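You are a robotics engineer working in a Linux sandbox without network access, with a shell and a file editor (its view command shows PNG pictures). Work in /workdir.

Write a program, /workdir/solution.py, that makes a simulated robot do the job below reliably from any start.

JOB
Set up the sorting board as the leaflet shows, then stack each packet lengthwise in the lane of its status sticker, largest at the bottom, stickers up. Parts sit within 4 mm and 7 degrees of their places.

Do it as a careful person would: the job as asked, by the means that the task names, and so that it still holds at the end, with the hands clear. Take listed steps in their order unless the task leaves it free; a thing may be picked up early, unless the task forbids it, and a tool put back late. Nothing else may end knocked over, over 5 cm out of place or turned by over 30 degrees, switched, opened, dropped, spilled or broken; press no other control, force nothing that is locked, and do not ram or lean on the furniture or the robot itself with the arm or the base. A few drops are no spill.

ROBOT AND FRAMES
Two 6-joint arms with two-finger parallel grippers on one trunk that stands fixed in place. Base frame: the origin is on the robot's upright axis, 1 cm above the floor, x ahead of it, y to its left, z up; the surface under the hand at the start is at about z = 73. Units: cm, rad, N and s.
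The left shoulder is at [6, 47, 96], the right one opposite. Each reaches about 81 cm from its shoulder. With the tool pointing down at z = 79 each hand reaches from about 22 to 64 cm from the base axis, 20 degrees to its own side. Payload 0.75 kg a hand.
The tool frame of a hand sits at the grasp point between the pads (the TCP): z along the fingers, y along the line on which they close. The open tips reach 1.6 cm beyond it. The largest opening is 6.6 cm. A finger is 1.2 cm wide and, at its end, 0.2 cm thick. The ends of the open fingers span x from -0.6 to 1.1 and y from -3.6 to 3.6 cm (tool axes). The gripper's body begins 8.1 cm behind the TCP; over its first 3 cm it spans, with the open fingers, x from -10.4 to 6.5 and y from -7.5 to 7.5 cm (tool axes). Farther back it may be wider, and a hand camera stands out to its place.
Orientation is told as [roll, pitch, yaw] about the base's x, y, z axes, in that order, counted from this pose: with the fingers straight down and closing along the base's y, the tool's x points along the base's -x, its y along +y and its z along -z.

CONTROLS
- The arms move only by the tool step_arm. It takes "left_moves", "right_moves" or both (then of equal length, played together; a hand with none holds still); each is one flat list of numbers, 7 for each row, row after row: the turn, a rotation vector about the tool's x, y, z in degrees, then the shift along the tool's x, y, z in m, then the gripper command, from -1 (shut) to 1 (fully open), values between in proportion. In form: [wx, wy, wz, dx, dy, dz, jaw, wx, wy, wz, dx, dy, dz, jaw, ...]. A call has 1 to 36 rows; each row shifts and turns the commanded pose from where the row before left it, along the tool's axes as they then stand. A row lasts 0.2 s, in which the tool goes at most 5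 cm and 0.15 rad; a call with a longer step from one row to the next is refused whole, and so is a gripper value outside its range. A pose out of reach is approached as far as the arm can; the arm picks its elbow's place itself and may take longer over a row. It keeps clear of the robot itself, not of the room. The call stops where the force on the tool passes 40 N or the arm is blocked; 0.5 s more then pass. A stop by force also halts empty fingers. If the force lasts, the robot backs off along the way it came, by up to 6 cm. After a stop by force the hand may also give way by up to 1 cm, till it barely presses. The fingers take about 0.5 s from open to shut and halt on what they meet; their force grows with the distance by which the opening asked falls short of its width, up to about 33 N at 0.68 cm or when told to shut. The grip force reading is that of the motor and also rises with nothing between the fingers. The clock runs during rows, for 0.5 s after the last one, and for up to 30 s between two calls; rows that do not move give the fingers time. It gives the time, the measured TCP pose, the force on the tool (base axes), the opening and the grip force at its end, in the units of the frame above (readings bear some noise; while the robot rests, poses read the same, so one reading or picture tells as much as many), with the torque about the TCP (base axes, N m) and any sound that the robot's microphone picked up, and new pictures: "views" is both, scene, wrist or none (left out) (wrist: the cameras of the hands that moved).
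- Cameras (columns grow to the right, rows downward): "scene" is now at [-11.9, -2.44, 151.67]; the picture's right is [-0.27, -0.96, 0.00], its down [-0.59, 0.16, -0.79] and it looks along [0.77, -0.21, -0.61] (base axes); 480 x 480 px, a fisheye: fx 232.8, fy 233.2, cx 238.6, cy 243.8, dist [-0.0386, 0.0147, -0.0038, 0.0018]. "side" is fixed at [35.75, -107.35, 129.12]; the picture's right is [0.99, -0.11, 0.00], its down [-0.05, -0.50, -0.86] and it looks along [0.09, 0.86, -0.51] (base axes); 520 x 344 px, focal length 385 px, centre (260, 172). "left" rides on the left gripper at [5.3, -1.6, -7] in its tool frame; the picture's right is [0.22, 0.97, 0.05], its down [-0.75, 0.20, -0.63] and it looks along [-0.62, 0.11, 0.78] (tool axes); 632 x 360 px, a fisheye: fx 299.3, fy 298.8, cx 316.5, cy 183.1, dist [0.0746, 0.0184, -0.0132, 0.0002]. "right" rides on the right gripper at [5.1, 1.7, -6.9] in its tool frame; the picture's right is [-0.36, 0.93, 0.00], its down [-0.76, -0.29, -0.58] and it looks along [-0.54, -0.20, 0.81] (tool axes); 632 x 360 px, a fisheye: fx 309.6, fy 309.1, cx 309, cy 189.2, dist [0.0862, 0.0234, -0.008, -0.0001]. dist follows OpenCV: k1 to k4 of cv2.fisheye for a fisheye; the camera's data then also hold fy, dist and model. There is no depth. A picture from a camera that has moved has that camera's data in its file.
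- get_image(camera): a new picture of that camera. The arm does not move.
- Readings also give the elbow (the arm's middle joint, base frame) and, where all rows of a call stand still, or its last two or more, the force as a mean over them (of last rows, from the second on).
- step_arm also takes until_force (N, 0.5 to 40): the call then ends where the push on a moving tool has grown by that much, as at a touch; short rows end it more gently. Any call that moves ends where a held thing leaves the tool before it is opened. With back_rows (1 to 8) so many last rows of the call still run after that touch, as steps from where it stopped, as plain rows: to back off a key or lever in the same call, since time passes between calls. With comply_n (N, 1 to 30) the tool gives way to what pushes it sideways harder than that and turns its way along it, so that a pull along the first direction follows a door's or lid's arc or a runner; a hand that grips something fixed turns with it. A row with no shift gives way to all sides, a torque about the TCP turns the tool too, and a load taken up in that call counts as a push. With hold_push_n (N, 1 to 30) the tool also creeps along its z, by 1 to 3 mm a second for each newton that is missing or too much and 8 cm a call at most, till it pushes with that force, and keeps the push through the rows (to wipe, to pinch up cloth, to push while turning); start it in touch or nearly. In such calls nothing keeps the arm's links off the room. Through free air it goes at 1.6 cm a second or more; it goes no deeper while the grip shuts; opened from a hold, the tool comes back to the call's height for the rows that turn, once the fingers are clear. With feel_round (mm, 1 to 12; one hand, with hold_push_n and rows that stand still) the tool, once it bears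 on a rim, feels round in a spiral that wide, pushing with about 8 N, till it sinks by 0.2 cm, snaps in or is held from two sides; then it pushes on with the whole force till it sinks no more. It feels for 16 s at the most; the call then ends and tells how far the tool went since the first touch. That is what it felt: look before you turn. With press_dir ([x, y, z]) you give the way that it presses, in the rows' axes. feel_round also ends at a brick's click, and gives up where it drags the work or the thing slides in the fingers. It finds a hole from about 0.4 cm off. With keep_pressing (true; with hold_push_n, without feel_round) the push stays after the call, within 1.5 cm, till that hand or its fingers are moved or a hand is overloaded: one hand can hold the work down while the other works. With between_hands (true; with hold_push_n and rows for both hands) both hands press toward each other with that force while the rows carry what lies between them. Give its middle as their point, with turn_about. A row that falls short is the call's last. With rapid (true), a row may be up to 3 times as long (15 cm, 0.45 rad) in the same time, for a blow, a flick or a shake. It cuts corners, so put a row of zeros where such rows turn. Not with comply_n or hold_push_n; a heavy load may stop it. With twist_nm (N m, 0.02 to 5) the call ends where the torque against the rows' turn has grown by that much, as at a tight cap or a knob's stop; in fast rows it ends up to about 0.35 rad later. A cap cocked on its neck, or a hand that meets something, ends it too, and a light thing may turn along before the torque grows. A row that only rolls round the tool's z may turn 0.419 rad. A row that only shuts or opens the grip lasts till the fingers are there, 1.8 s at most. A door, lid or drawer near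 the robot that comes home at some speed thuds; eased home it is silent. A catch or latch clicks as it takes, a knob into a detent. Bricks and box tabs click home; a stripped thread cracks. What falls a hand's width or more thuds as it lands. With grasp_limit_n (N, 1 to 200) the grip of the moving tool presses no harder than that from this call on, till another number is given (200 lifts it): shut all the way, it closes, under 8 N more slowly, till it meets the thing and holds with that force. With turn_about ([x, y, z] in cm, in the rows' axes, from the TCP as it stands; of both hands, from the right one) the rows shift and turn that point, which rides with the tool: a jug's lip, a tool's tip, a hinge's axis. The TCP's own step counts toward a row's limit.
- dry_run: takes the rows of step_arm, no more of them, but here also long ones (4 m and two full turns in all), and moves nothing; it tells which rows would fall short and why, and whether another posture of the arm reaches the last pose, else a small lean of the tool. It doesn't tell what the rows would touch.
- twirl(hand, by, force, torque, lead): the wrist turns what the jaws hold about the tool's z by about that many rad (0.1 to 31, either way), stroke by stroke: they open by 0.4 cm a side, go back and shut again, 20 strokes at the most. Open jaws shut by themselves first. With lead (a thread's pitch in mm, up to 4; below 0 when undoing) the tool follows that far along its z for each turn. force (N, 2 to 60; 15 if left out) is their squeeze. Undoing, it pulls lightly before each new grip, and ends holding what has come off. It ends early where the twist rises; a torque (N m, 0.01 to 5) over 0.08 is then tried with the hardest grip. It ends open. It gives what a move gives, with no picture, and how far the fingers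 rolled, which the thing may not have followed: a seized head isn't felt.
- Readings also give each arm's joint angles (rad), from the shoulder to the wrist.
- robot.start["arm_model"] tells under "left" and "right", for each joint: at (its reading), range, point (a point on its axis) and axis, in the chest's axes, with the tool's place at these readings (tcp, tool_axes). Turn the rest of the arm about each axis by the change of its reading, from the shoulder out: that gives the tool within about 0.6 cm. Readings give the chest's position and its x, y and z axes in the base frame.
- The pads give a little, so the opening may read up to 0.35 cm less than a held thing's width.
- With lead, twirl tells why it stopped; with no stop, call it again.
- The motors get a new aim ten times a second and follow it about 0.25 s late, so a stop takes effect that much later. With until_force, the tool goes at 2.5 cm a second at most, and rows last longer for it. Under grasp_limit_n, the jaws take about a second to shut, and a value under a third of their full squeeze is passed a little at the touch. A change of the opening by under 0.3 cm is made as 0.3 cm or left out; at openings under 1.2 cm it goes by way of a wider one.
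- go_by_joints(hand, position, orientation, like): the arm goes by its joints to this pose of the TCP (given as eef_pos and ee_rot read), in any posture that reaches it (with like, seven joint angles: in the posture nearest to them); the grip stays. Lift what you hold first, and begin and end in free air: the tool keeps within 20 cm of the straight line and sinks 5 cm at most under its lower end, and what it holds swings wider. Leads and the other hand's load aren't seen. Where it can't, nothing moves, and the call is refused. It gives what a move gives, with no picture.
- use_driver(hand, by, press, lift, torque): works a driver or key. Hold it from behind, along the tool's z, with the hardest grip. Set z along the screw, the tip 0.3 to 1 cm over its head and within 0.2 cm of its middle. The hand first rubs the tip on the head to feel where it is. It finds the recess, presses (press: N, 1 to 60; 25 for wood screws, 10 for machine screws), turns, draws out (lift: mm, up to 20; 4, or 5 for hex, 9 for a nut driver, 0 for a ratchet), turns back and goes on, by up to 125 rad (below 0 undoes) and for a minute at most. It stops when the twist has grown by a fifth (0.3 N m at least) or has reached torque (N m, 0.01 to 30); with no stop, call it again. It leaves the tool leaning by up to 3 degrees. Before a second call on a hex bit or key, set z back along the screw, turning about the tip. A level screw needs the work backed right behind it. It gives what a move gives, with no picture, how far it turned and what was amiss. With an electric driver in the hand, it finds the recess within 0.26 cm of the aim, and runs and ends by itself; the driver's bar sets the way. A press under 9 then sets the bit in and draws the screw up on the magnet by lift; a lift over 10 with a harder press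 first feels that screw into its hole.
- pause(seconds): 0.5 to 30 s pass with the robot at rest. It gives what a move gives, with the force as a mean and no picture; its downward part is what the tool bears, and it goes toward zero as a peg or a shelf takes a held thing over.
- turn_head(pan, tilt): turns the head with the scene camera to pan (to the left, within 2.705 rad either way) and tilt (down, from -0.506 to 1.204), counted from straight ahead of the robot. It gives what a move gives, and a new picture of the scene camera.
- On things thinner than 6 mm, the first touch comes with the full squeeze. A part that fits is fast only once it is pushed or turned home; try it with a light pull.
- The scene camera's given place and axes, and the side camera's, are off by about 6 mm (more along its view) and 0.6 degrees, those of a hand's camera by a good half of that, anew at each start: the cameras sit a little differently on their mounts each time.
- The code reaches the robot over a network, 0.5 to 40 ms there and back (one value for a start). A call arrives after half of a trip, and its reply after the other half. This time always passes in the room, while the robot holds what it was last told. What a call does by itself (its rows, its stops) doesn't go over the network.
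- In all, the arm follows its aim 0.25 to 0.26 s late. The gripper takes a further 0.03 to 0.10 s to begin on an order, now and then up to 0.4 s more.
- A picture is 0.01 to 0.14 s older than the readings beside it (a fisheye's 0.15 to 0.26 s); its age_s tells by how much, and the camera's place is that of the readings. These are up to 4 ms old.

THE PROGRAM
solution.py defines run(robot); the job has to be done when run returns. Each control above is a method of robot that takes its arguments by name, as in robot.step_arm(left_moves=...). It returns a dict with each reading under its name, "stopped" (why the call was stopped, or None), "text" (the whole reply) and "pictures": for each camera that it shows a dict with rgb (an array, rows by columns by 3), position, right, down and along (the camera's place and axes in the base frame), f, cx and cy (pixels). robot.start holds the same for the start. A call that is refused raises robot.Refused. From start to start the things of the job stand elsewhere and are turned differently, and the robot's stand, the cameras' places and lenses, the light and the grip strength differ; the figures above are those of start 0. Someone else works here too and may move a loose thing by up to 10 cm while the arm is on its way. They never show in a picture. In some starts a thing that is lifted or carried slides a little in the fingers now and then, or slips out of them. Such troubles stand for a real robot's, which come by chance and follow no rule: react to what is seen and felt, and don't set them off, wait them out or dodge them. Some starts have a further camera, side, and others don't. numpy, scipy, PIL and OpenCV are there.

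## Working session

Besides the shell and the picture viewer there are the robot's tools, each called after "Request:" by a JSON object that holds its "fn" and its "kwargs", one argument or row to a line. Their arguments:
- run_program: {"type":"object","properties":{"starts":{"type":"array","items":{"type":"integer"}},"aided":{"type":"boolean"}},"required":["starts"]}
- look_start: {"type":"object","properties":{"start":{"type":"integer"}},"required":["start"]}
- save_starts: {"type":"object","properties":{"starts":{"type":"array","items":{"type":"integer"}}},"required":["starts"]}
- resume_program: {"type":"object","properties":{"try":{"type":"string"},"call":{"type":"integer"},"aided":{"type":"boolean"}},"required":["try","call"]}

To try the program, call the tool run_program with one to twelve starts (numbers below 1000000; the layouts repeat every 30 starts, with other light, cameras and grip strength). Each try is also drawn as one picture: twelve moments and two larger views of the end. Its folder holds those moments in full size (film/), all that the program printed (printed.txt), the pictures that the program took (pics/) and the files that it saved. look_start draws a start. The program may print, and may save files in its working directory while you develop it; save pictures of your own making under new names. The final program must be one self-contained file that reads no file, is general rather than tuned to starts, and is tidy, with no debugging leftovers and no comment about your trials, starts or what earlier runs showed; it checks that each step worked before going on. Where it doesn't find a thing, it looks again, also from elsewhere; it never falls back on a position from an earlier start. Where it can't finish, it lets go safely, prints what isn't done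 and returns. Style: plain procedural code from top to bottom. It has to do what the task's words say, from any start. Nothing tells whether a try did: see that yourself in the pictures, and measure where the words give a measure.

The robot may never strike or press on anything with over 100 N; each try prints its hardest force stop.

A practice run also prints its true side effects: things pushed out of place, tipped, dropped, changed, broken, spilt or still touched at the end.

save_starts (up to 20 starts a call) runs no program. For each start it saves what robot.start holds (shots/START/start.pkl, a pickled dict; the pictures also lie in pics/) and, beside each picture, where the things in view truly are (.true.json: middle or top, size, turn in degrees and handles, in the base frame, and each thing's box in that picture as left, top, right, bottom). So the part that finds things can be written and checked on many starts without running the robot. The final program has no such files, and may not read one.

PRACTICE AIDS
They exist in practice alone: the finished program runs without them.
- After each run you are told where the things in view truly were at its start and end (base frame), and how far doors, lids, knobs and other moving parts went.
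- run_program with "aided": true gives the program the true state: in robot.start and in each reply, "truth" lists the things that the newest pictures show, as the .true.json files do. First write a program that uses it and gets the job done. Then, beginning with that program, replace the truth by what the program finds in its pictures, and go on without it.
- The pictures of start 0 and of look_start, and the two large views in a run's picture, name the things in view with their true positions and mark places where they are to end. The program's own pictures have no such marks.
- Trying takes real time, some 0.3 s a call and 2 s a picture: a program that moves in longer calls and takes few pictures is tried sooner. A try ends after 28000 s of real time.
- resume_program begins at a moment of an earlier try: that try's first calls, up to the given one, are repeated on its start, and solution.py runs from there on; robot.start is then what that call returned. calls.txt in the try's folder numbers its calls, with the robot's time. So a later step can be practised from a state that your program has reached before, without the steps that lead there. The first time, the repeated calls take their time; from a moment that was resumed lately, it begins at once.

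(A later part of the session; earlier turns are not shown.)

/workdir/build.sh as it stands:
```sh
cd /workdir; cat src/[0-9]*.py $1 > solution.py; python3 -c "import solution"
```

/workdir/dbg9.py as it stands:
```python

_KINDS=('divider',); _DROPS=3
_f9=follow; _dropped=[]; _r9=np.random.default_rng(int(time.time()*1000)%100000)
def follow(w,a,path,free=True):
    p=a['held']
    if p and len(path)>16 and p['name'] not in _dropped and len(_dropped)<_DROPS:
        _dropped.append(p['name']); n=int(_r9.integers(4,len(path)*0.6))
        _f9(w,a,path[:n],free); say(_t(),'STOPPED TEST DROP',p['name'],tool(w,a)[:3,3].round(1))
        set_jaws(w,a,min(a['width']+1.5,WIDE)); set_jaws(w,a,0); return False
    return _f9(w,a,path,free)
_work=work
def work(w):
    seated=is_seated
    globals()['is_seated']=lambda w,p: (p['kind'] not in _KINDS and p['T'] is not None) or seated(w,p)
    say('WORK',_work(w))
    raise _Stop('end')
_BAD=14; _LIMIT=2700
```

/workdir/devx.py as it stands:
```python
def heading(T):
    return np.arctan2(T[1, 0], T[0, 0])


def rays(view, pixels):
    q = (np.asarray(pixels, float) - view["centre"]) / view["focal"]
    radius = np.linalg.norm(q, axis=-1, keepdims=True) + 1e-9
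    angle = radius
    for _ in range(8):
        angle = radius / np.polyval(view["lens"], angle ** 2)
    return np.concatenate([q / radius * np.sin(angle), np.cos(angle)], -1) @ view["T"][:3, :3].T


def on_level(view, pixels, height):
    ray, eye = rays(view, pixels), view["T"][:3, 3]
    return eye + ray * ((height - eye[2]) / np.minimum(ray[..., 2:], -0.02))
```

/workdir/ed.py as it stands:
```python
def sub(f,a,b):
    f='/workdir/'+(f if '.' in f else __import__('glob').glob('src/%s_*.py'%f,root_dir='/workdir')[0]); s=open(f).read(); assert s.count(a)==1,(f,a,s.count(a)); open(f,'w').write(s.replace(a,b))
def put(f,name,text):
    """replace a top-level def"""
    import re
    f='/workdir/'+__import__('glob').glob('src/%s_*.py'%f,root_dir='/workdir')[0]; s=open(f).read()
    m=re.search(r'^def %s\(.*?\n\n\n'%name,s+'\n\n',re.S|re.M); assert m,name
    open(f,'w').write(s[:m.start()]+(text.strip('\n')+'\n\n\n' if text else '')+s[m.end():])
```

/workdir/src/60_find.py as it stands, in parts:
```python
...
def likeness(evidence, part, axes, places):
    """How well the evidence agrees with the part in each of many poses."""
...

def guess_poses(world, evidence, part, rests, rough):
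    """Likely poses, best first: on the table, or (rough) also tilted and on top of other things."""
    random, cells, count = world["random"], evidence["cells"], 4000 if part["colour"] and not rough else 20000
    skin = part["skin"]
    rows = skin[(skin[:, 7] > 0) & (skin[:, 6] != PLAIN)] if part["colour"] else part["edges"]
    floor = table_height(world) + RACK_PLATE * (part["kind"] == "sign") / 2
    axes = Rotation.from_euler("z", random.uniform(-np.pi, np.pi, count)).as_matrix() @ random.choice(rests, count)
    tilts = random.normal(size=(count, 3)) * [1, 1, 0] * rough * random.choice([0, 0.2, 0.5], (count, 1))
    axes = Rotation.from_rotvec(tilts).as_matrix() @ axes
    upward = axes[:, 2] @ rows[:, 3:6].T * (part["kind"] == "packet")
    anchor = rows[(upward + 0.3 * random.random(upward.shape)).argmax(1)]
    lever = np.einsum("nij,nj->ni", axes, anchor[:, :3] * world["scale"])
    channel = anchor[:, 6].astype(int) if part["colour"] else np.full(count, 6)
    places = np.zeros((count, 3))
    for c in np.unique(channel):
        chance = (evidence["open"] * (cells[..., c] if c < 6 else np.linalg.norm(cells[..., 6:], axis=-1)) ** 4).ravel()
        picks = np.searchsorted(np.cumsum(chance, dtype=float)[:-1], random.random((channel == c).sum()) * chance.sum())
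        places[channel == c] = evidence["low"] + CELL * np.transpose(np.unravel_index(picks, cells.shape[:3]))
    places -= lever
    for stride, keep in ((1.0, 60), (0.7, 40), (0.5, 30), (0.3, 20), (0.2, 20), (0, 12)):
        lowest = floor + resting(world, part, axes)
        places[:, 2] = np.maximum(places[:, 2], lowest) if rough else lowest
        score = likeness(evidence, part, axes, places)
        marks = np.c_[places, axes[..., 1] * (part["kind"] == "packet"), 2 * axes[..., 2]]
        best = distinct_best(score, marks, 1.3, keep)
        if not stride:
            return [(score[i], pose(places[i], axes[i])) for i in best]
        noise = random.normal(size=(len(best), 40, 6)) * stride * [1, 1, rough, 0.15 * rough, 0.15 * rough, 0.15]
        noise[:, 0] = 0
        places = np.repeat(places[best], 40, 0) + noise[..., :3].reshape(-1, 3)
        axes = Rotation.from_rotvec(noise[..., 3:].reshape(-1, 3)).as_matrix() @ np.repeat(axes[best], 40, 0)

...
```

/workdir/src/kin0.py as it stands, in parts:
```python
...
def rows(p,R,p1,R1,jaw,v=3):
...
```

```bash
cd /workdir; df -h /workdir /tmp | cat; free -m; ps aux --sort=-rss | head -5 | cut -c1-160; ls runs | tail -7; du -sh runs; for d in runs/027*; do echo $d; ls $d | head -5; tail -2 $d/o.txt; done 2>&1 | head -40
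```

```text
Filesystem      Size  Used Avail Use% Mounted on
/dev/vda        252G   11G   71G  14% /
/dev/vda        252G   11G   71G  14% /
               total        used        free      shared  buff/cache   available
Mem:            3984         375        3334          13         534        3609
Swap:              0           0           0
USER       PID %CPU %MEM    VSZ   RSS TTY      STAT START   TIME COMMAND
root         1  0.4  0.3  68280 15116 ?        S<Ll 10:48   3:07 /process_api --firecracker-init --addr 0.0.0.0:2024 --max-ws-buffer-size 32768 --block-local-co
agent    11218  0.0  0.1   7112  4236 ?        R    21:58   0:00 ps aux --sort=-rss
agent      449  0.0  0.0   6096  3656 ?        Ss   10:48   0:00 bash /dev/fd/3
026_start66
027_start60
027_start61
027_start62
027_start64
027_start65
027_start66
8.9G	runs
runs/027_start60
ck_253.80.pkl
fits.pkl
follow.pkl
o.txt
pics
 253.8 #100 PLAN divider 1 move(r[l-7 tip[0.  0.  2.9] r0 c0.1] -> r[l-7 tip[0.  0.  2.9] r0 c0.2] at [ 58.3 -32.6  73.9] yaw 97 last True c0.3)
 253.8 #100 > take divider 1 r[l-7 tip[0.  0.  2.9] r0 c0.1]
runs/027_start61
ck_315.70.pkl
fits.pkl
follow.pkl
o.txt
pics
 315.7 #115 PLAN divider 3 move(r[l-7 tip[0.  0.  2.8] r0 c0.1] -> r[l-7 tip[0.  0.  2.8] r0 c0.3] at [ 54.  -21.2  74.9] yaw 88 last True c0.4)
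 315.7 #115 > take divider 3 r[l-7 tip[0.  0.  2.8] r0 c0.1]
runs/027_start62
ck_251.60.pkl
fits.pkl
follow.pkl
o.txt
pics
 305.5 #108 > search divider 3
 305.5 #108 > look_around [ 43.9 -40.3  86.8]
runs/027_start64
ck_261.80.pkl
fits.pkl
follow.pkl
o.txt
pics
 261.8 #102 PLAN divider 3 move(r[l-7 tip[0.  0.  3.2] r0 c0.1] -> r[l-7 tip[0.  0.  3.2] r0 c0.1] at [ 52.9 -25.7  75.7] yaw 84 last True c0.3)
 261.8 #102 > take divider 3 r[l-7 tip[0.  0.  3.2] r0 c0.1]
runs/027_start65
ck_278.60.pkl
fits.pkl
follow.pkl
o.txt
pics
 278.6 #105 PLAN divider 1 move(r[l15 tip[0.  0.  3.2] r0 c0.1] -> r[l15 tip[0.  0.  3.2] r0 c0.3] at [ 53.1 -15.6  75.5] yaw -89 last True c0.4)
 278.6 #105 > take divider 1 r[l15 tip[0.  0.  3.2] r0 c0.1]
```

```bash
cd /workdir && ls -l --time-style=full-iso runs/027*/o.txt runs/027*/ck* runs/027*/pics/000_left.png | awk '{print $7,$9}' | cut -c1-8,19-; dmesg 2>/dev/null | tail -5; cat src/50_calibrate.py; sed -n 95,159p src/10_geometry.py
```

```text
21:58:07 runs/027_start60/ck_253.80.pkl
21:58:08 runs/027_start60/o.txt
00:00:00 runs/027_start60/pics/000_left.png
21:58:19 runs/027_start61/ck_315.70.pkl
21:58:19 runs/027_start61/o.txt
00:00:00 runs/027_start61/pics/000_left.png
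21:57:28 runs/027_start62/ck_251.60.pkl
21:58:10 runs/027_start62/o.txt
00:00:00 runs/027_start62/pics/000_left.png
21:57:52 runs/027_start64/ck_261.80.pkl
21:57:53 runs/027_start64/o.txt
00:00:00 runs/027_start64/pics/000_left.png
21:58:05 runs/027_start65/ck_278.60.pkl
21:58:06 runs/027_start65/o.txt
00:00:00 runs/027_start65/pics/000_left.png
21:57:55 runs/027_start66/ck_262.40.pkl
21:57:56 runs/027_start66/o.txt
00:00:00 runs/027_start66/pics/000_left.png
# ---------------------------------------------------------------- looking and calibrating

SIGHT = np.array([-0.37, 0, 0.93])
# The board's place, turn and scale, then for each arm its joints' offsets and its camera's place and turn.
UNCERTAINTIES = np.r_[2, 2, 1, 0.04, 0.03, ([0.012] * 3 + [0.06] * 3 + [0.4] * 3 + [0.005] * 3) * 2]


def hand_view(world, arm):
    view = make_view(world["robot"].get_image(camera=arm["hand"])["pictures"][arm["hand"]])
    view.update(hand=arm["hand"], read=joints(world, arm) - arm["offsets"], opening=opening(world, arm),
                paint=paints(view["rgb"], arm["white"]))
    return locate_view(arm, view)


def locate_view(arm, view):
    view["T"], view["free"] = arm["camera"], np.ones_like(view["free"])
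    blank_out(view, finger_pieces(view["opening"]), 3)
    view["T"] = chain(arm["hand"], view["read"] + arm["offsets"])[0] @ arm["camera"]
    return view


def head_view(world, pan, tilt):
    world["reading"] = world["robot"].turn_head(pan=pan, tilt=tilt)
    world["reading"] = world["robot"].pause(seconds=0.5)
    return make_view(world["robot"].get_image(camera="scene")["pictures"]["scene"])


def find_board(view):
    """Fits the board in a picture of the head: a bright floor between two dark rails."""
    x, y = np.meshgrid(np.arange(20, 95, 0.5), np.arange(-75, 75, 0.5), indexing="ij")
    grey = np.log(sample(view["rgb"], project(view, np.stack([x, y, 0 * x + 75], -1))).min(-1) + 10)
    a, b = np.meshgrid(np.arange(-20, 20.1, 0.5), np.arange(-26, 26.1, 0.5), indexing="ij")
    guesses = []
    for yaw in np.arange(-21, 22, 3) * DEG:
        along, across = np.abs(a * np.cos(yaw) + b * np.sin(yaw)), np.abs(b * np.cos(yaw) - a * np.sin(yaw))
        floor, rails = (along < 6.5) & (across < 20), (np.abs(along - 9) < 1) & (across < 21)
        score = cv2.filter2D(grey, -1, floor / floor.sum() - rails / rails.sum())
        i = np.argmax(score)
        guesses.append((score.flat[i], pose((x.flat[i], y.flat[i], 74.5), turn(yaw * Z))))
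    guesses.sort(key=lambda guess: -guess[0])
    modes = np.diag([0.8, 1.5, 0, 0, 0, 0.03, 0.035])[[0, 1, 5, 6]]
    fits = [fit_edges([view], BOARD_EDGES, T, 0.985, modes, BOARD_BOXES) for _, T in guesses[:3]]
    return max(fits, key=lambda fit: fit["support"])


def viewpoints(world, arm, targets, distances, count, lean):
    """Free tool poses in reach from which the hand's camera sees one of the targets past the fingers."""
    random, many = world["random"], 12 * count
    angles = random.uniform([-180, -lean, -0.7 * lean], [180, 0.5 * lean, 0.7 * lean], (many, 3))
    axes = Rotation.from_euler("ZYX", angles, degrees=True).as_matrix() @ FINGERS_DOWN
    ahead = arm["camera"][:3, 3] + random.uniform(*distances, (many, 1)) * SIGHT
    poses = pose(random.choice(targets, many) - np.einsum("nij,nj->ni", axes, ahead), axes)
    poses = poses[reachable(arm, poses, 2)][:2 * count]
    return poses[room_for(world, arm, solve(arm["hand"], poses), WIDE) > 3.5][:count] if len(poses) else poses


def imagined_view(arm, T):
    return {**arm["lens"], "T": T @ arm["camera"]}


def in_order(world, arm, poses):
    """The poses as a short tour."""
    here, left, tour = joints(world, arm), list(poses), []
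    while left:
        tour.append(left.pop(np.argmin(np.abs(solve(arm["hand"], np.array(left)) - here) @ [2, 1, 1, 1, 1, 1])))
        here = solve(arm["hand"], tour[-1])
    return tour


def fit_board_in_view(world, view, shift, angle, others=()):
    """Fits the board as if the hand, and not the board, were off by about that much."""
    board = world["board"]
    modes = modes_about(view["T"][:3, 3] + 5 * Z, board[:3, 3], np.diag([shift] * 3 + [angle] * 3))
    return fit_edges([view], BOARD_EDGES, board, world["scale"], modes, BOARD_BOXES, others)


def sighting(view, fit, floor):
    """A fit, kept as a pose relative to the camera with a weight for its errors."""
    spread = np.linalg.inv(fit["information"][:6, :6] / 4 + 1e-3 * np.eye(6))
    noise = modes_about(view["T"][:3, 3], fit["T"][:3, 3], np.diag(floor))
    axes = np.kron(np.eye(2), view["T"][:3, :3])
    return {"hand": view["hand"], "read": view["read"], "seen": inverse(view["T"]) @ fit["T"], "scale": fit["scale"],
            "weight": np.linalg.cholesky(np.linalg.inv(spread + noise.T @ noise)).T @ axes}


def calibrate(world):
    """Solves for the board's pose and scale, the joints' offsets and the cameras' mounts."""
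    first, first_scale = world["first_board"]

    def unpack(mix):
        x = mix * UNCERTAINTIES
        arms = {hand: (y[:6], twisted(world["arms"][hand]["mounted"], y[6:]))
                for hand, y in zip(HANDS, np.split(x[5:], 2))}
        return twisted(first, np.r_[x[:3], 0, 0, x[3]]), first_scale + x[4], arms

    def errors(mix):
        board, scale, arms = unpack(mix)
        out = []
        for s in world["sightings"]:
            offsets, camera = arms[s["hand"]]
            expected = inverse(camera)
            if s["read"] is not None:
                expected = expected @ inverse(chain(s["hand"], s["read"] + offsets)[0]) @ board
                expected[:3, 3] *= s["scale"] / scale
            out.append(s["weight"] @ twist_between(s["seen"], expected))
        return np.array(out)

    mix = world["calibration"]
    for limit in (30, 8, 3, 3, 3):
        error = errors(mix)
        weight = np.repeat(1 / (1 + (error ** 2).sum(1) / limit ** 2), 6)
        rate = np.array([(errors(mix + 1e-4 * e) - error).ravel() / 1e-4 for e in np.eye(len(mix))])
        mix = mix - np.linalg.solve((rate * weight) @ rate.T + np.eye(len(mix)), (rate * weight) @ error.ravel() + mix)
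    world["calibration"] = mix
    world["board"], world["scale"], arms = unpack(mix)
    for hand in HANDS:
        world["arms"][hand]["offsets"], world["arms"][hand]["camera"] = arms[hand]
    return np.linalg.norm(errors(mix), axis=1)


def sight_fingers(world, arm, views):
    """Measures the camera's place in the hand on the open fingers, in the mean of some pictures."""
    mean = {**views[0], "T": arm["camera"], "read": None, "free": np.ones_like(views[0]["free"]),
            "rgb": np.mean([v["rgb"] for v in views], 0, np.float32)}
    fit = fit_edges([mean], finger_edges(WIDE), pose(), 1, 0.4 * np.eye(6)[:3])
    if fit["support"] > 0.6:
        world["sightings"] = [s for s in world["sightings"] if s["hand"] != arm["hand"] or s["read"] is not None]
        world["sightings"].append(sighting(mean, fit, [0.01] * 3 + [0.001] * 3))
        calibrate(world)
    arm["lens"].update(T=arm["camera"], free=np.ones_like(mean["free"]))
    blank_out(arm["lens"], finger_pieces(WIDE), 6)


def calibrate_arm(world, arm):
    """Looks at the board from postures that differ as much as they can. Gives the views."""
    targets = apply(world["board"], [(-2, y, 0) for y in range(-15, 16, 3)])
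    poses = viewpoints(world, arm, targets, (21, 34), 250, 45)
    postures = solve(arm["hand"], poses) * [2.5, 1, 1, 1.5, 1.5, 0.6]
    nearest = np.linalg.norm(postures - np.median(postures, 0), axis=1)
    index, nearest, views, good = nearest.argmin(), np.full(len(poses), np.inf), [], 0
    for _ in range(16):
        travel(world, arm, poses[index])
        views.append(hand_view(world, arm))
        if good < 2:
            sight_fingers(world, arm, views)
        view = locate_view(arm, views[-1])
        fit = fit_board_in_view(world, view, *((0.4, 0.02) if good > 2 else (0.9, 0.055)))
        if fit["support"] > 0.55 and fit["count"] > 150:
            world["sightings"].append(sighting(view, fit, [0.02] * 3 + [0.001] * 3))
            misfit = calibrate(world)
            good = sum(m < 5 for m, s in zip(misfit, world["sightings"]) if s["hand"] == arm["hand"]) - 1
        if good >= 9:
            break
        nearest = np.minimum(nearest, np.linalg.norm(postures - postures[index], axis=1))
        index = nearest.argmax()
    sight_fingers(world, arm, views)
    return views if good >= 5 else []


def balance_white(world, arm, views):
    """Takes the board's floor for white, and reads the views' paints anew."""
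    floor = apply(world["board"], [(x, y, 0) for x in range(-6, 7, 2) for y in range(-18, 17, 2)])
    seen = [sample(view["rgb"], project(view, floor))[in_sight(view, project(view, floor))] for view in views]
    arm["white"] = np.median(np.concatenate(seen), 0)
    for view in views:
        view["paint"] = paints(view["rgb"], arm["white"])


def survey(world, arm, spots, times, most):
    """Takes pictures until the hand's camera has seen each spot that many times."""
    poses, sees = viewpoints(world, arm, spots, (27, 40), 300, 30), []
    for T in poses:
        view = imagined_view(arm, T)
        ray = view["T"][:3, 3] - spots
        sees.append(in_sight(view, project(view, spots), 10) & (unit(ray)[:, 2] > 0.6))
    wanted, chosen, fresh = np.full(len(spots), float(times)), [], np.ones(len(poses))
    while len(poses) and len(chosen) < most and (np.dot(sees, wanted) * fresh).max() > 0.01 * len(spots):
        index = np.argmax(np.dot(sees, wanted ** 2) * fresh)
        chosen.append(poses[index])
        wanted = np.maximum(wanted - sees[index], 0)
        fresh *= np.linalg.norm((poses - poses[index])[:, :3] @ arm["camera"][:, 3], axis=1) > 7
    views = []
    for T in in_order(world, arm, chosen):
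        travel(world, arm, T)
        views.append(hand_view(world, arm))
    return views


def table_spots(world):
    return apply(world["board"], [(x, y, 2) for x in range(-30, 25, 3) for y in range(-57, 58, 3)
                                  if abs(y) > 20 or x < 10])


def survey_table(world):
    spots, views = table_spots(world), []
    for hand, arm in world["arms"].items():
        park(world, world["arms"][OTHER[hand]])
        views += survey(world, arm, spots[spots[:, 1] * SIDE[hand] > -2], 4, 12)
    return views


def get_bearings(world):
    """Finds the board and calibrates both arms on it. Gives the views, or none if that failed."""
    for arm in world["arms"].values():
        arm.update(offsets=np.zeros(6), camera=arm["mounted"])
        park(world, arm)
    for pan, tilt in ((0, 0.9), (0.3, 0.8), (-0.3, 1.0)):
        fit = find_board(head_view(world, pan, tilt))
        if fit["support"] > 0.4:
            break
    else:
        return []
    world.update(board=fit["T"], scale=fit["scale"], first_board=(fit["T"], fit["scale"]), sightings=[],
                 calibration=np.zeros(len(UNCERTAINTIES)),
                 leaflet=placed(LEAFLET_BOXES, leaflet_behind(fit["T"] @ pose(-2.5 * X)), 1.3))
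    views = []
    for arm in sorted(world["arms"].values(), key=lambda arm: -SIDE[arm["hand"]] * fit["T"][1, 3]):
        taken = [locate_view(arm, view) for view in calibrate_arm(world, arm)]
        if not taken:
            return []
        balance_white(world, arm, taken)
        views += taken
        park(world, arm)
    return [locate_view(world["arms"][view["hand"]], view) for view in views]


def make_world(robot):
    world = {"robot": robot, "reading": robot.start, "board": pose((55, 0, 75)), "scale": 1.0, "parts": make_parts(),
             "leaflet": [], "racks": [], "table": None, "order": None, "surveyed": False, "failures": [],
             "random": np.random.default_rng(1)}
    world["arms"] = {hand: make_arm(world, hand) for hand in HANDS}
    return world



def gaps(pieces, boxes):
    """Distance (a lower bound; negative in overlap) of each convex piece of 8 corners from each box."""
    frames, half = np.array([b[0] for b in boxes]), np.array([b[1] for b in boxes]) / 2
    local = (pieces[:, None] - frames[:, None, :3, 3]) @ frames[:, :3, :3]
    gap = (np.maximum(local.min(2), -local.max(2)) - half).max(2)
    piece, box = np.nonzero(gap < 2.5)
    near = local[piece, box]
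    sides = near[:, [4, 2, 1, 3, 5, 7]] - near[:, [0, 0, 0, 2, 4, 6]]
    axes = np.concatenate([np.cross(sides[:, [0, 0, 0, 1, 1]], sides[:, [1, 2, 3, 2, 4]])]
                          + [np.cross(sides, axis) for axis in (X, Y, Z)], 1)
    axes = unit(axes + 1e-7)
    spans = axes @ near.transpose(0, 2, 1)
    apart = np.maximum(spans.min(2), -spans.max(2)) - (np.abs(axes) * half[box, None]).sum(2)
    gap[piece, box] = np.maximum(gap[piece, box], apart.max(1))
    return gap


def clearances(pieces, poses, boxes):
    """For each pose, the least gap between the pieces in that pose and the boxes, up to 4 cm."""
    out = np.full(len(poses), 4.0)
    middles = poses[:, None, :3, 3] + pieces.mean(1) @ np.swapaxes(poses[:, :3, :3], 1, 2)
    radii = np.linalg.norm(pieces - pieces.mean(1, keepdims=True), axis=2).max(1)
    for T, size in boxes:
        distance = np.linalg.norm(np.maximum(np.abs(apply(inverse(T), middles)) - size / 2, 0), axis=2) - radii
        which, piece = np.nonzero((distance < out[:, None]) & (out[:, None] > -0.5))
        if len(which):
            moved = pieces[piece] @ np.swapaxes(poses[which, :3, :3], 1, 2) + poses[which, None, :3, 3]
            np.minimum.at(out, which, gaps(moved, [(T, size)])[:, 0])
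    return out


# ---------------------------------------------------------------- cameras

def make_view(picture):
    axes = np.array([picture["right"], picture["down"], picture["along"]], float).T
    rgb = np.ascontiguousarray(picture["rgb"], np.uint8)
    return {"T": pose(picture["position"], Rotation.from_matrix(axes).as_matrix()),
            "focal": np.array([picture["f"], picture.get("fy", picture["f"])], float),
            "centre": np.array([picture["cx"], picture["cy"]], float) - 0.5,
            "lens": np.r_[np.asarray(picture["dist"], float)[::-1], 1.0],
            "rgb": rgb, "free": np.ones(rgb.shape[:2], np.uint8)}


def project(view, points):
    q = (points - view["T"][:3, 3]) @ view["T"][:3, :3]
    radius = np.hypot(q[..., 0], q[..., 1]) + 1e-9
    angle = np.minimum(np.arctan2(radius, q[..., 2]), 1.45)
    stretch = angle * np.polyval(view["lens"], angle ** 2) / radius
    return view["centre"] + view["focal"] * q[..., :2] * stretch[..., None]


def sample(image, pixels, how=cv2.INTER_LINEAR):
    flat = np.asarray(pixels, np.float32).reshape(-1, 2)
    grid = np.resize(flat, (len(flat) // 512 + 1, 512, 2))
    values = cv2.remap(image, grid, None, how).astype(np.float32)
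    return values.reshape((-1,) + image.shape[2:])[:len(flat)].reshape(pixels.shape[:-1] + image.shape[2:])


def in_sight(view, pixels, border=3):
    rows, columns = view["free"].shape
    inside = (pixels >= border).all(-1) & (pixels < np.array([columns, rows]) - border - 1).all(-1)
    return inside & (sample(view["free"], pixels, cv2.INTER_NEAREST) > 0)
```

```bash
cd /workdir && sed -n 68,80p lib.py; sed -i "s#runs/026_start65/lost_238.pkl#026_start65/lost_238#" m104.py; python3 m104.py
```

```text
def lost_case(f):
    L=pickle.load(open('/workdir/runs/'+f+'.pkl','rb')); w=L['w']; V=[{**v,**{k:cv2.imdecode(v[k],-1) for k in('rgb','free')}} for v in L['views']]
    for v in V: v['paint']=paints(v['rgb'],w['arms'][v['hand']]['white'])
    for p,q in zip(w['parts'],make_parts()): p.update({k:v for k,v in q.items() if k not in p or k in('edges','skin','boxes','opaque','rests')})
    return L,w,V
import 80
load peak +23 kept +17 rss 105 max 105Traceback (most recent call last):
  File "/workdir/m104.py", line 11, in <module>
    ev=m('evidence',lambda:table_evidence(w,views))
  File "/workdir/m104.py", line 8, in m
    tracemalloc.reset_peak(); a=tracemalloc.get_traced_memory()[0]; r=f(); c,p=tracemalloc.get_traced_memory()
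                                                                      ~^^
  File "/workdir/m104.py", line 11, in <lambda>
    ev=m('evidence',lambda:table_evidence(w,views))
                           ~~~~~~~~~~~~~~^^^^^^^^^
  File "/workdir/src/64_stock.py", line 7, in table_evidence
    middle = np.r_[world["board"][:2, 3], table_height(world)]
                   ~~~~~^^^^^^^^^
KeyError: 'board'
```

```bash
cd /workdir && sed -i "s#w,views=c\[0\],c\[1\]#L,w,views=c#; s#find_lost(\*c)#find_lost(w,views,L['low'],L['high'])#" m104.py; python3 m104.py; grep -h "^END.*real" runs/02[4-6]*/o.txt | awk '{printf "%s ", $NF}'
```

```text
import 80
load peak +23 kept +17 rss 105 max 105
evidence peak +50 kept +13 rss 135 max 161
find large yellow packet peak +102 kept +0 rss 163 max 218
find medium red packet peak +71 kept +0 rss 163 max 218
find blue sign peak +45 kept +0 rss 164 max 218
find divider 4 peak +193 kept +0 rss 172 max 306
find_lost peak +216 kept +0 rss 119 max 356
plan large yellow packet peak +10 kept +0 rss 125 max 356
plan large red packet peak +10 kept +0 rss 126 max 356
plan medium red packet peak +9 kept +0 rss 126 max 356
plan small green packet peak +14 kept +0 rss 133 max 356
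plan blue sign peak +7 kept +0 rss 133 max 356
plan divider 1 peak +7 kept +0 rss 133 max 356
plan divider 4 peak +6 kept +0 rss 133 max 356
viewpoints peak +6 kept +0 rss 133 max 356
379 482 654 626 619 640 380 377 379 378 378 396 637 606 376 638 412 378 
```

```bash
cd /workdir && cat > e1.py <<'E'
from ed import *
sub('60','''def guess_poses(world, evidence, part, rests, rough):''','''def batches(count):
    """Slices of a long list, to keep the use of memory low."""
    return [slice(i, i + 1000) for i in range(0, count, 1000)]


def guess_poses(world, evidence, part, rests, rough):''')
sub('60','''    upward = axes[:, 2] @ rows[:, 3:6].T * (part["kind"] == "packet")
    anchor = rows[(upward + 0.3 * random.random(upward.shape)).argmax(1)]
''','''    upward = (axes[some, 2] @ rows[:, 3:6].T * (part["kind"] == "packet") for some in batches(count))
    anchor = np.concatenate([rows[(up + 0.3 * random.random(up.shape)).argmax(1)] for up in upward])
''')
sub('60','''        score = likeness(evidence, part, axes, places)
''','''        score = np.concatenate([likeness(evidence, part, axes[some], places[some]) for some in batches(len(axes))])
''')
E
python3 e1.py; python3 m104.py | head -8; for d in runs/00* runs/01*; do rm -rf $d/film; done; rm -rf runs/027*; du -sh runs; sh build.sh "dbg0.py dbg5.py dbg9.py"
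```

```text
import 80
load peak +23 kept +17 rss 105 max 105
evidence peak +50 kept +13 rss 134 max 161
find large yellow packet peak +27 kept +0 rss 145 max 161
find medium red packet peak +19 kept +0 rss 145 max 161
find blue sign peak +17 kept +0 rss 146 max 161
find divider 4 peak +26 kept +0 rss 150 max 161
find_lost peak +71 kept +0 rss 140 max 181
8.7G	runs
```

Request:
{"fn": "run_program", "kwargs": {
  "starts": [60,65,61,62,64]
}}

```text
start 60: the program ran to its end; ended at 1051 s after 416 calls; force stops 0; side effects: none; picture: runs/028_start60/film.png
truly, at the start (base frame, cm): short lane divider middle [32.6, -4.5, 75.5], turned -7.0 degrees; short lane divider middle [36.2, -27.5, 75.5], turned 16.0 degrees; short lane divider middle [38.8, -6.0, 75.5], turned -8.0 degrees; short lane divider middle [43.0, -26.8, 75.5], turned -5.0 degrees; yellow lane sign middle [69.6, -42.0, 76.4], turned 96.0 degrees; blue lane sign middle [68.9, -52.7, 76.4], turned -82.0 degrees; green lane sign middle [61.5, 28.3, 76.4], turned -83.0 degrees; red lane sign middle [62.3, 19.8, 76.4], turned 98.0 degrees; large done packet middle [34.1, 30.4, 75.2], turned -82.0 degrees; large problem packet middle [37.6, 10.5, 75.4], turned -107.0 degrees; large in process packet middle [34.6, 23.1, 75.3], turned -80.0 degrees; large pending packet middle [42.5, -60.9, 75.1], turned -111.0 degrees; medium pending packet middle [52.6, 25.1, 74.7], turned 109.0 degrees; medium problem packet middle [41.6, -51.5, 75.0], turned -89.0 degrees; medium done packet middle [41.9, -42.0, 74.8], turned 77.0 degrees; small in process packet middle [58.6, -41.6, 74.5], turned -137.0 degrees
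truly, at the end (base frame, cm): short lane divider middle [32.6, -4.5, 75.5], turned -7.0 degrees; short lane divider middle [51.1, -25.7, 75.3], turned -173.0 degrees; short lane divider middle [57.8, -6.2, 74.5], turned 32.0 degrees; short lane divider middle [43.0, -26.8, 75.5], turned -5.0 degrees; yellow lane sign middle [69.6, -42.0, 76.4], turned 96.0 degrees; blue lane sign middle [68.9, -52.7, 76.4], turned -82.0 degrees; green lane sign middle [61.5, 28.3, 76.4], turned -83.0 degrees; red lane sign middle [62.3, 19.8, 76.4], turned 98.0 degrees; large done packet middle [34.1, 30.4, 75.2], turned -82.0 degrees; large problem packet middle [37.6, 10.5, 75.4], turned -107.0 degrees; large in process packet middle [34.6, 23.1, 75.3], turned -80.0 degrees; large pending packet middle [42.5, -60.9, 75.1], turned -111.0 degrees; medium pending packet middle [49.8, 23.9, 74.7], turned 109.0 degrees; medium problem packet middle [41.6, -51.5, 75.0], turned -89.0 degrees; medium done packet middle [41.9, -42.0, 74.8], turned 77.0 degrees; small in process packet middle [58.6, -41.6, 74.5], turned -137.0 degrees
ABORT trouble

start 65: the program ran to its end; ended at 1405 s after 535 calls; force stops 0; side effects: none; picture: runs/028_start65/film.png
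truly, at the start (base frame, cm): short lane divider middle [30.8, 14.8, 77.3], turned -3.0 degrees; short lane divider middle [31.0, -6.5, 77.3], turned 1.0 degrees; short lane divider middle [37.8, 15.5, 77.3], turned -2.0 degrees; short lane divider middle [37.8, -4.7, 77.3], turned -1.0 degrees; yellow lane sign middle [60.7, -35.6, 78.2], turned -89.0 degrees; blue lane sign middle [60.9, 43.9, 78.2], turned -92.0 degrees; green lane sign middle [61.7, -24.6, 78.2], turned -90.0 degrees; red lane sign middle [58.6, 34.3, 78.2], turned -89.0 degrees; large done packet middle [33.4, -19.9, 76.9], turned -75.0 degrees; large problem packet middle [35.2, 31.3, 77.1], turned -75.0 degrees; large in process packet middle [33.6, 51.0, 77.0], turned -96.0 degrees; large pending packet middle [44.8, -40.6, 76.8], turned -99.0 degrees; medium pending packet middle [47.9, 47.6, 76.4], turned 97.0 degrees; medium problem packet middle [52.3, -34.1, 76.7], turned 82.0 degrees; medium done packet middle [49.4, 30.5, 76.5], turned 94.0 degrees; small in process packet middle [34.0, 39.6, 76.2], turned 68.0 degrees
truly, at the end (base frame, cm): short lane divider middle [51.7, 5.0, 78.1], turned 91.0 degrees; short lane divider middle [51.8, -15.6, 78.1], turned -89.0 degrees; short lane divider middle [38.9, 13.2, 77.3], turned 34.0 degrees; short lane divider middle [51.6, -5.3, 78.1], turned -89.0 degrees; yellow lane sign middle [60.7, -35.6, 78.2], turned -89.0 degrees; blue lane sign middle [60.9, 43.9, 78.2], turned -92.0 degrees; green lane sign middle [61.7, -24.6, 78.2], turned -90.0 degrees; red lane sign middle [58.6, 34.3, 78.2], turned -89.0 degrees; large done packet middle [33.4, -19.9, 76.9], turned -76.0 degrees; large problem packet middle [35.2, 31.3,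 77.1], turned -75.0 degrees; large in process packet middle [33.6, 51.0, 77.0], turned -96.0 degrees; large pending packet middle [44.8, -40.6, 76.8], turned -99.0 degrees; medium pending packet middle [47.9, 47.6, 76.4], turned 97.0 degrees; medium problem packet middle [52.3, -34.1, 76.7], turned 82.0 degrees; medium done packet middle [49.4, 30.5, 76.5], turned 94.0 degrees; small in process packet middle [34.0, 39.6, 76.2], turned 68.0 degrees
ABORT end

start 61: the program ran to its end; ended at 2002 s after 749 calls; force stops 0; side effects: none; picture: runs/028_start61/film.png
truly, at the start (base frame, cm): short lane divider middle [43.3, 7.0, 76.3], turned 3.0 degrees; short lane divider middle [40.1, -14.5, 76.3], turned 151.0 degrees; short lane divider middle [38.2, 9.2, 76.3], turned -7.0 degrees; short lane divider middle [30.6, -5.0, 76.3], turned 172.0 degrees; yellow lane sign middle [66.7, 38.8, 77.2], turned 90.0 degrees; blue lane sign middle [61.3, -43.3, 77.2], turned -94.0 degrees; green lane sign middle [66.2, 30.0, 77.2], turned 84.0 degrees; red lane sign middle [61.5, -34.1, 77.2], turned -89.0 degrees; large done packet middle [37.6, -36.0, 76.0], turned -92.0 degrees; large problem packet middle [38.5, 44.9, 76.2], turned 82.0 degrees; large in process packet middle [43.1, -26.0, 76.1], turned -84.0 degrees; large pending packet middle [41.5, -48.9, 75.9], turned -82.0 degrees; medium pending packet middle [43.3, 35.5, 75.6], turned 96.0 degrees; medium problem packet middle [58.4, 32.5, 75.8], turned -89.0 degrees; medium done packet middle [40.5, 26.1, 75.7], turned -80.0 degrees; small in process packet middle [52.9, 23.5, 75.4], turned 88.0 degrees
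truly, at the end (base frame, cm): short lane divider middle [44.9, 7.2, 76.0], turned -1.0 degrees; short lane divider middle [54.3, -21.0, 77.1], turned -92.0 degrees; short lane divider middle [55.7, 7.8, 77.1], turned -92.0 degrees; short lane divider middle [39.1, -3.3, 77.7], turned 69.0 degrees; yellow lane sign middle [66.7, 38.8, 77.2], turned 90.0 degrees; blue lane sign middle [61.3, -43.3, 77.2], turned -94.0 degrees; green lane sign middle [66.2, 30.0, 77.2], turned 84.0 degrees; red lane sign middle [61.5, -34.1, 77.2], turned -89.0 degrees; large done packet middle [37.6, -36.0, 76.0], turned -92.0 degrees; large problem packet middle [38.5, 44.9, 76.2], turned 82.0 degrees; large in process packet middle [43.1, -26.0, 76.1], turned -84.0 degrees; large pending packet middle [41.5, -48.9, 75.9], turned -82.0 degrees; medium pending packet middle [43.3, 35.5, 75.6], turned 96.0 degrees; medium problem packet middle [58.4, 32.5, 75.8], turned -89.0 degrees; medium done packet middle [40.5, 26.1, 75.7], turned -80.0 degrees; small in process packet middle [52.9, 23.5, 75.4], turned 88.0 degrees
ABORT end

start 62: the program ran to its end; ended at 1644 s after 607 calls; force stops 0; side effects: none; picture: runs/028_start62/film.png
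truly, at the start (base frame, cm): short lane divider middle [31.0, -16.0, 75.6], turned -177.0 degrees; short lane divider middle [29.2, -36.9, 75.6], turned 0.0 degrees; short lane divider middle [38.6, -15.2, 75.6], turned 6.0 degrees; short lane divider middle [39.3, -34.3, 75.6], turned 2.0 degrees; yellow lane sign middle [61.0, 14.3, 76.5], turned 89.0 degrees; blue lane sign middle [58.8, -55.9, 76.5], turned -92.0 degrees; green lane sign middle [60.0, 4.2, 76.5], turned 90.0 degrees; red lane sign middle [59.7, -66.8, 76.5], turned -90.0 degrees; large done packet middle [33.1, 20.7, 75.3], turned -94.0 degrees; large problem packet middle [32.6, -1.3, 75.5], turned -101.0 degrees; large in process packet middle [34.8, -50.1, 75.4], turned 89.0 degrees; large pending packet middle [35.4, -69.8, 75.2], turned -80.0 degrees; medium pending packet middle [34.5, 7.8, 74.8], turned -100.0 degrees; medium problem packet middle [46.7, 10.1, 75.1], turned 110.0 degrees; medium done packet middle [31.2, -59.4, 74.9], turned -88.0 degrees; small in process packet middle [51.5, 22.1, 74.6], turned -59.0 degrees
truly, at the end (base frame, cm): short lane divider middle [51.2, -26.3, 76.4], turned 90.0 degrees; short lane divider middle [51.9, -40.2, 74.6], turned 157.0 degrees; short lane divider middle [39.6, -14.5, 75.2], turned 2.0 degrees; short lane divider middle [38.8, -37.6, 75.8], turned -141.0 degrees; yellow lane sign middle [61.0, 14.3, 76.5], turned 89.0 degrees; blue lane sign middle [58.8, -55.9, 76.5], turned -92.0 degrees; green lane sign middle [60.0, 4.2, 76.5], turned 90.0 degrees; red lane sign middle [59.7, -66.8, 76.5], turned -90.0 degrees; large done packet middle [33.1, 20.7, 75.3], turned -94.0 degrees; large problem packet middle [32.6, -1.3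, 75.5], turned -101.0 degrees; large in process packet middle [34.8, -50.1, 75.4], turned 89.0 degrees; large pending packet middle [35.4, -69.8, 75.2], turned -80.0 degrees; medium pending packet middle [34.5, 7.8, 74.8], turned -100.0 degrees; medium problem packet middle [46.7, 10.1, 75.1], turned 110.0 degrees; medium done packet middle [31.2, -59.4, 74.9], turned -88.0 degrees; small in process packet middle [51.5, 22.1, 74.6], turned -59.0 degrees
ABORT trouble

start 64: the program ran to its end; ended at 2200 s after 803 calls; force stops 0; side effects: lane divider on the floor; picture: runs/028_start64/film.png
truly, at the start (base frame, cm): short lane divider middle [34.0, 7.8, 77.3], turned -4.0 degrees; short lane divider middle [31.3, -14.2, 77.3], turned -7.0 degrees; short lane divider middle [40.6, 8.4, 77.3], turned 0.0 degrees; short lane divider middle [36.1, -14.6, 77.3], turned -13.0 degrees; yellow lane sign middle [68.3, 34.3, 78.3], turned -95.0 degrees; blue lane sign middle [59.2, -46.5, 78.3], turned -96.0 degrees; green lane sign middle [67.4, 23.8, 78.3], turned -94.0 degrees; red lane sign middle [60.3, -35.9, 78.3], turned -96.0 degrees; large done packet middle [45.7, 39.5, 77.0], turned 82.0 degrees; large problem packet middle [44.3, 29.9, 77.2], turned 76.0 degrees; large in process packet middle [36.1, -30.0, 77.1], turned 74.0 degrees; large pending packet middle [32.9, -46.8, 76.9], turned -88.0 degrees; medium pending packet middle [35.1, -38.9, 76.5], turned 83.0 degrees; medium problem packet middle [59.2, 34.1, 76.8], turned -100.0 degrees; medium done packet middle [42.0, 22.4, 76.6], turned 86.0 degrees; small in process packet middle [62.6, 41.7, 76.3], turned -12.0 degrees
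truly, at the end (base frame, cm): short lane divider middle [43.8, 9.0, 77.7], turned -53.0 degrees; short lane divider middle [3.2, -21.7, 5.3], turned 111.0 degrees; short lane divider middle [39.8, -0.7, 77.2], turned 94.0 degrees; short lane divider middle [37.8, -12.5, 77.1], turned -39.0 degrees; yellow lane sign middle [68.3, 34.3, 78.3], turned -95.0 degrees; blue lane sign middle [59.2, -46.5, 78.3], turned -96.0 degrees; green lane sign middle [67.4, 23.8, 78.3], turned -94.0 degrees; red lane sign middle [60.3, -35.9, 78.3], turned -96.0 degrees; large done packet middle [45.7, 39.5, 77.0], turned 82.0 degrees; large problem packet middle [44.3, 29.9, 77.2], turned 76.0 degrees; large in process packet middle [36.1, -30.0, 77.1], turned 74.0 degrees; large pending packet middle [32.9, -46.8, 76.9], turned -88.0 degrees; medium pending packet middle [35.1, -38.9, 76.5], turned 83.0 degrees; medium problem packet middle [59.2, 34.1, 76.8], turned -100.0 degrees; medium done packet middle [42.0, 22.4, 76.6], turned 86.0 degrees; small in process packet middle [62.6, 41.7, 76.3], turned -12.0 degrees
ABORT trouble
```

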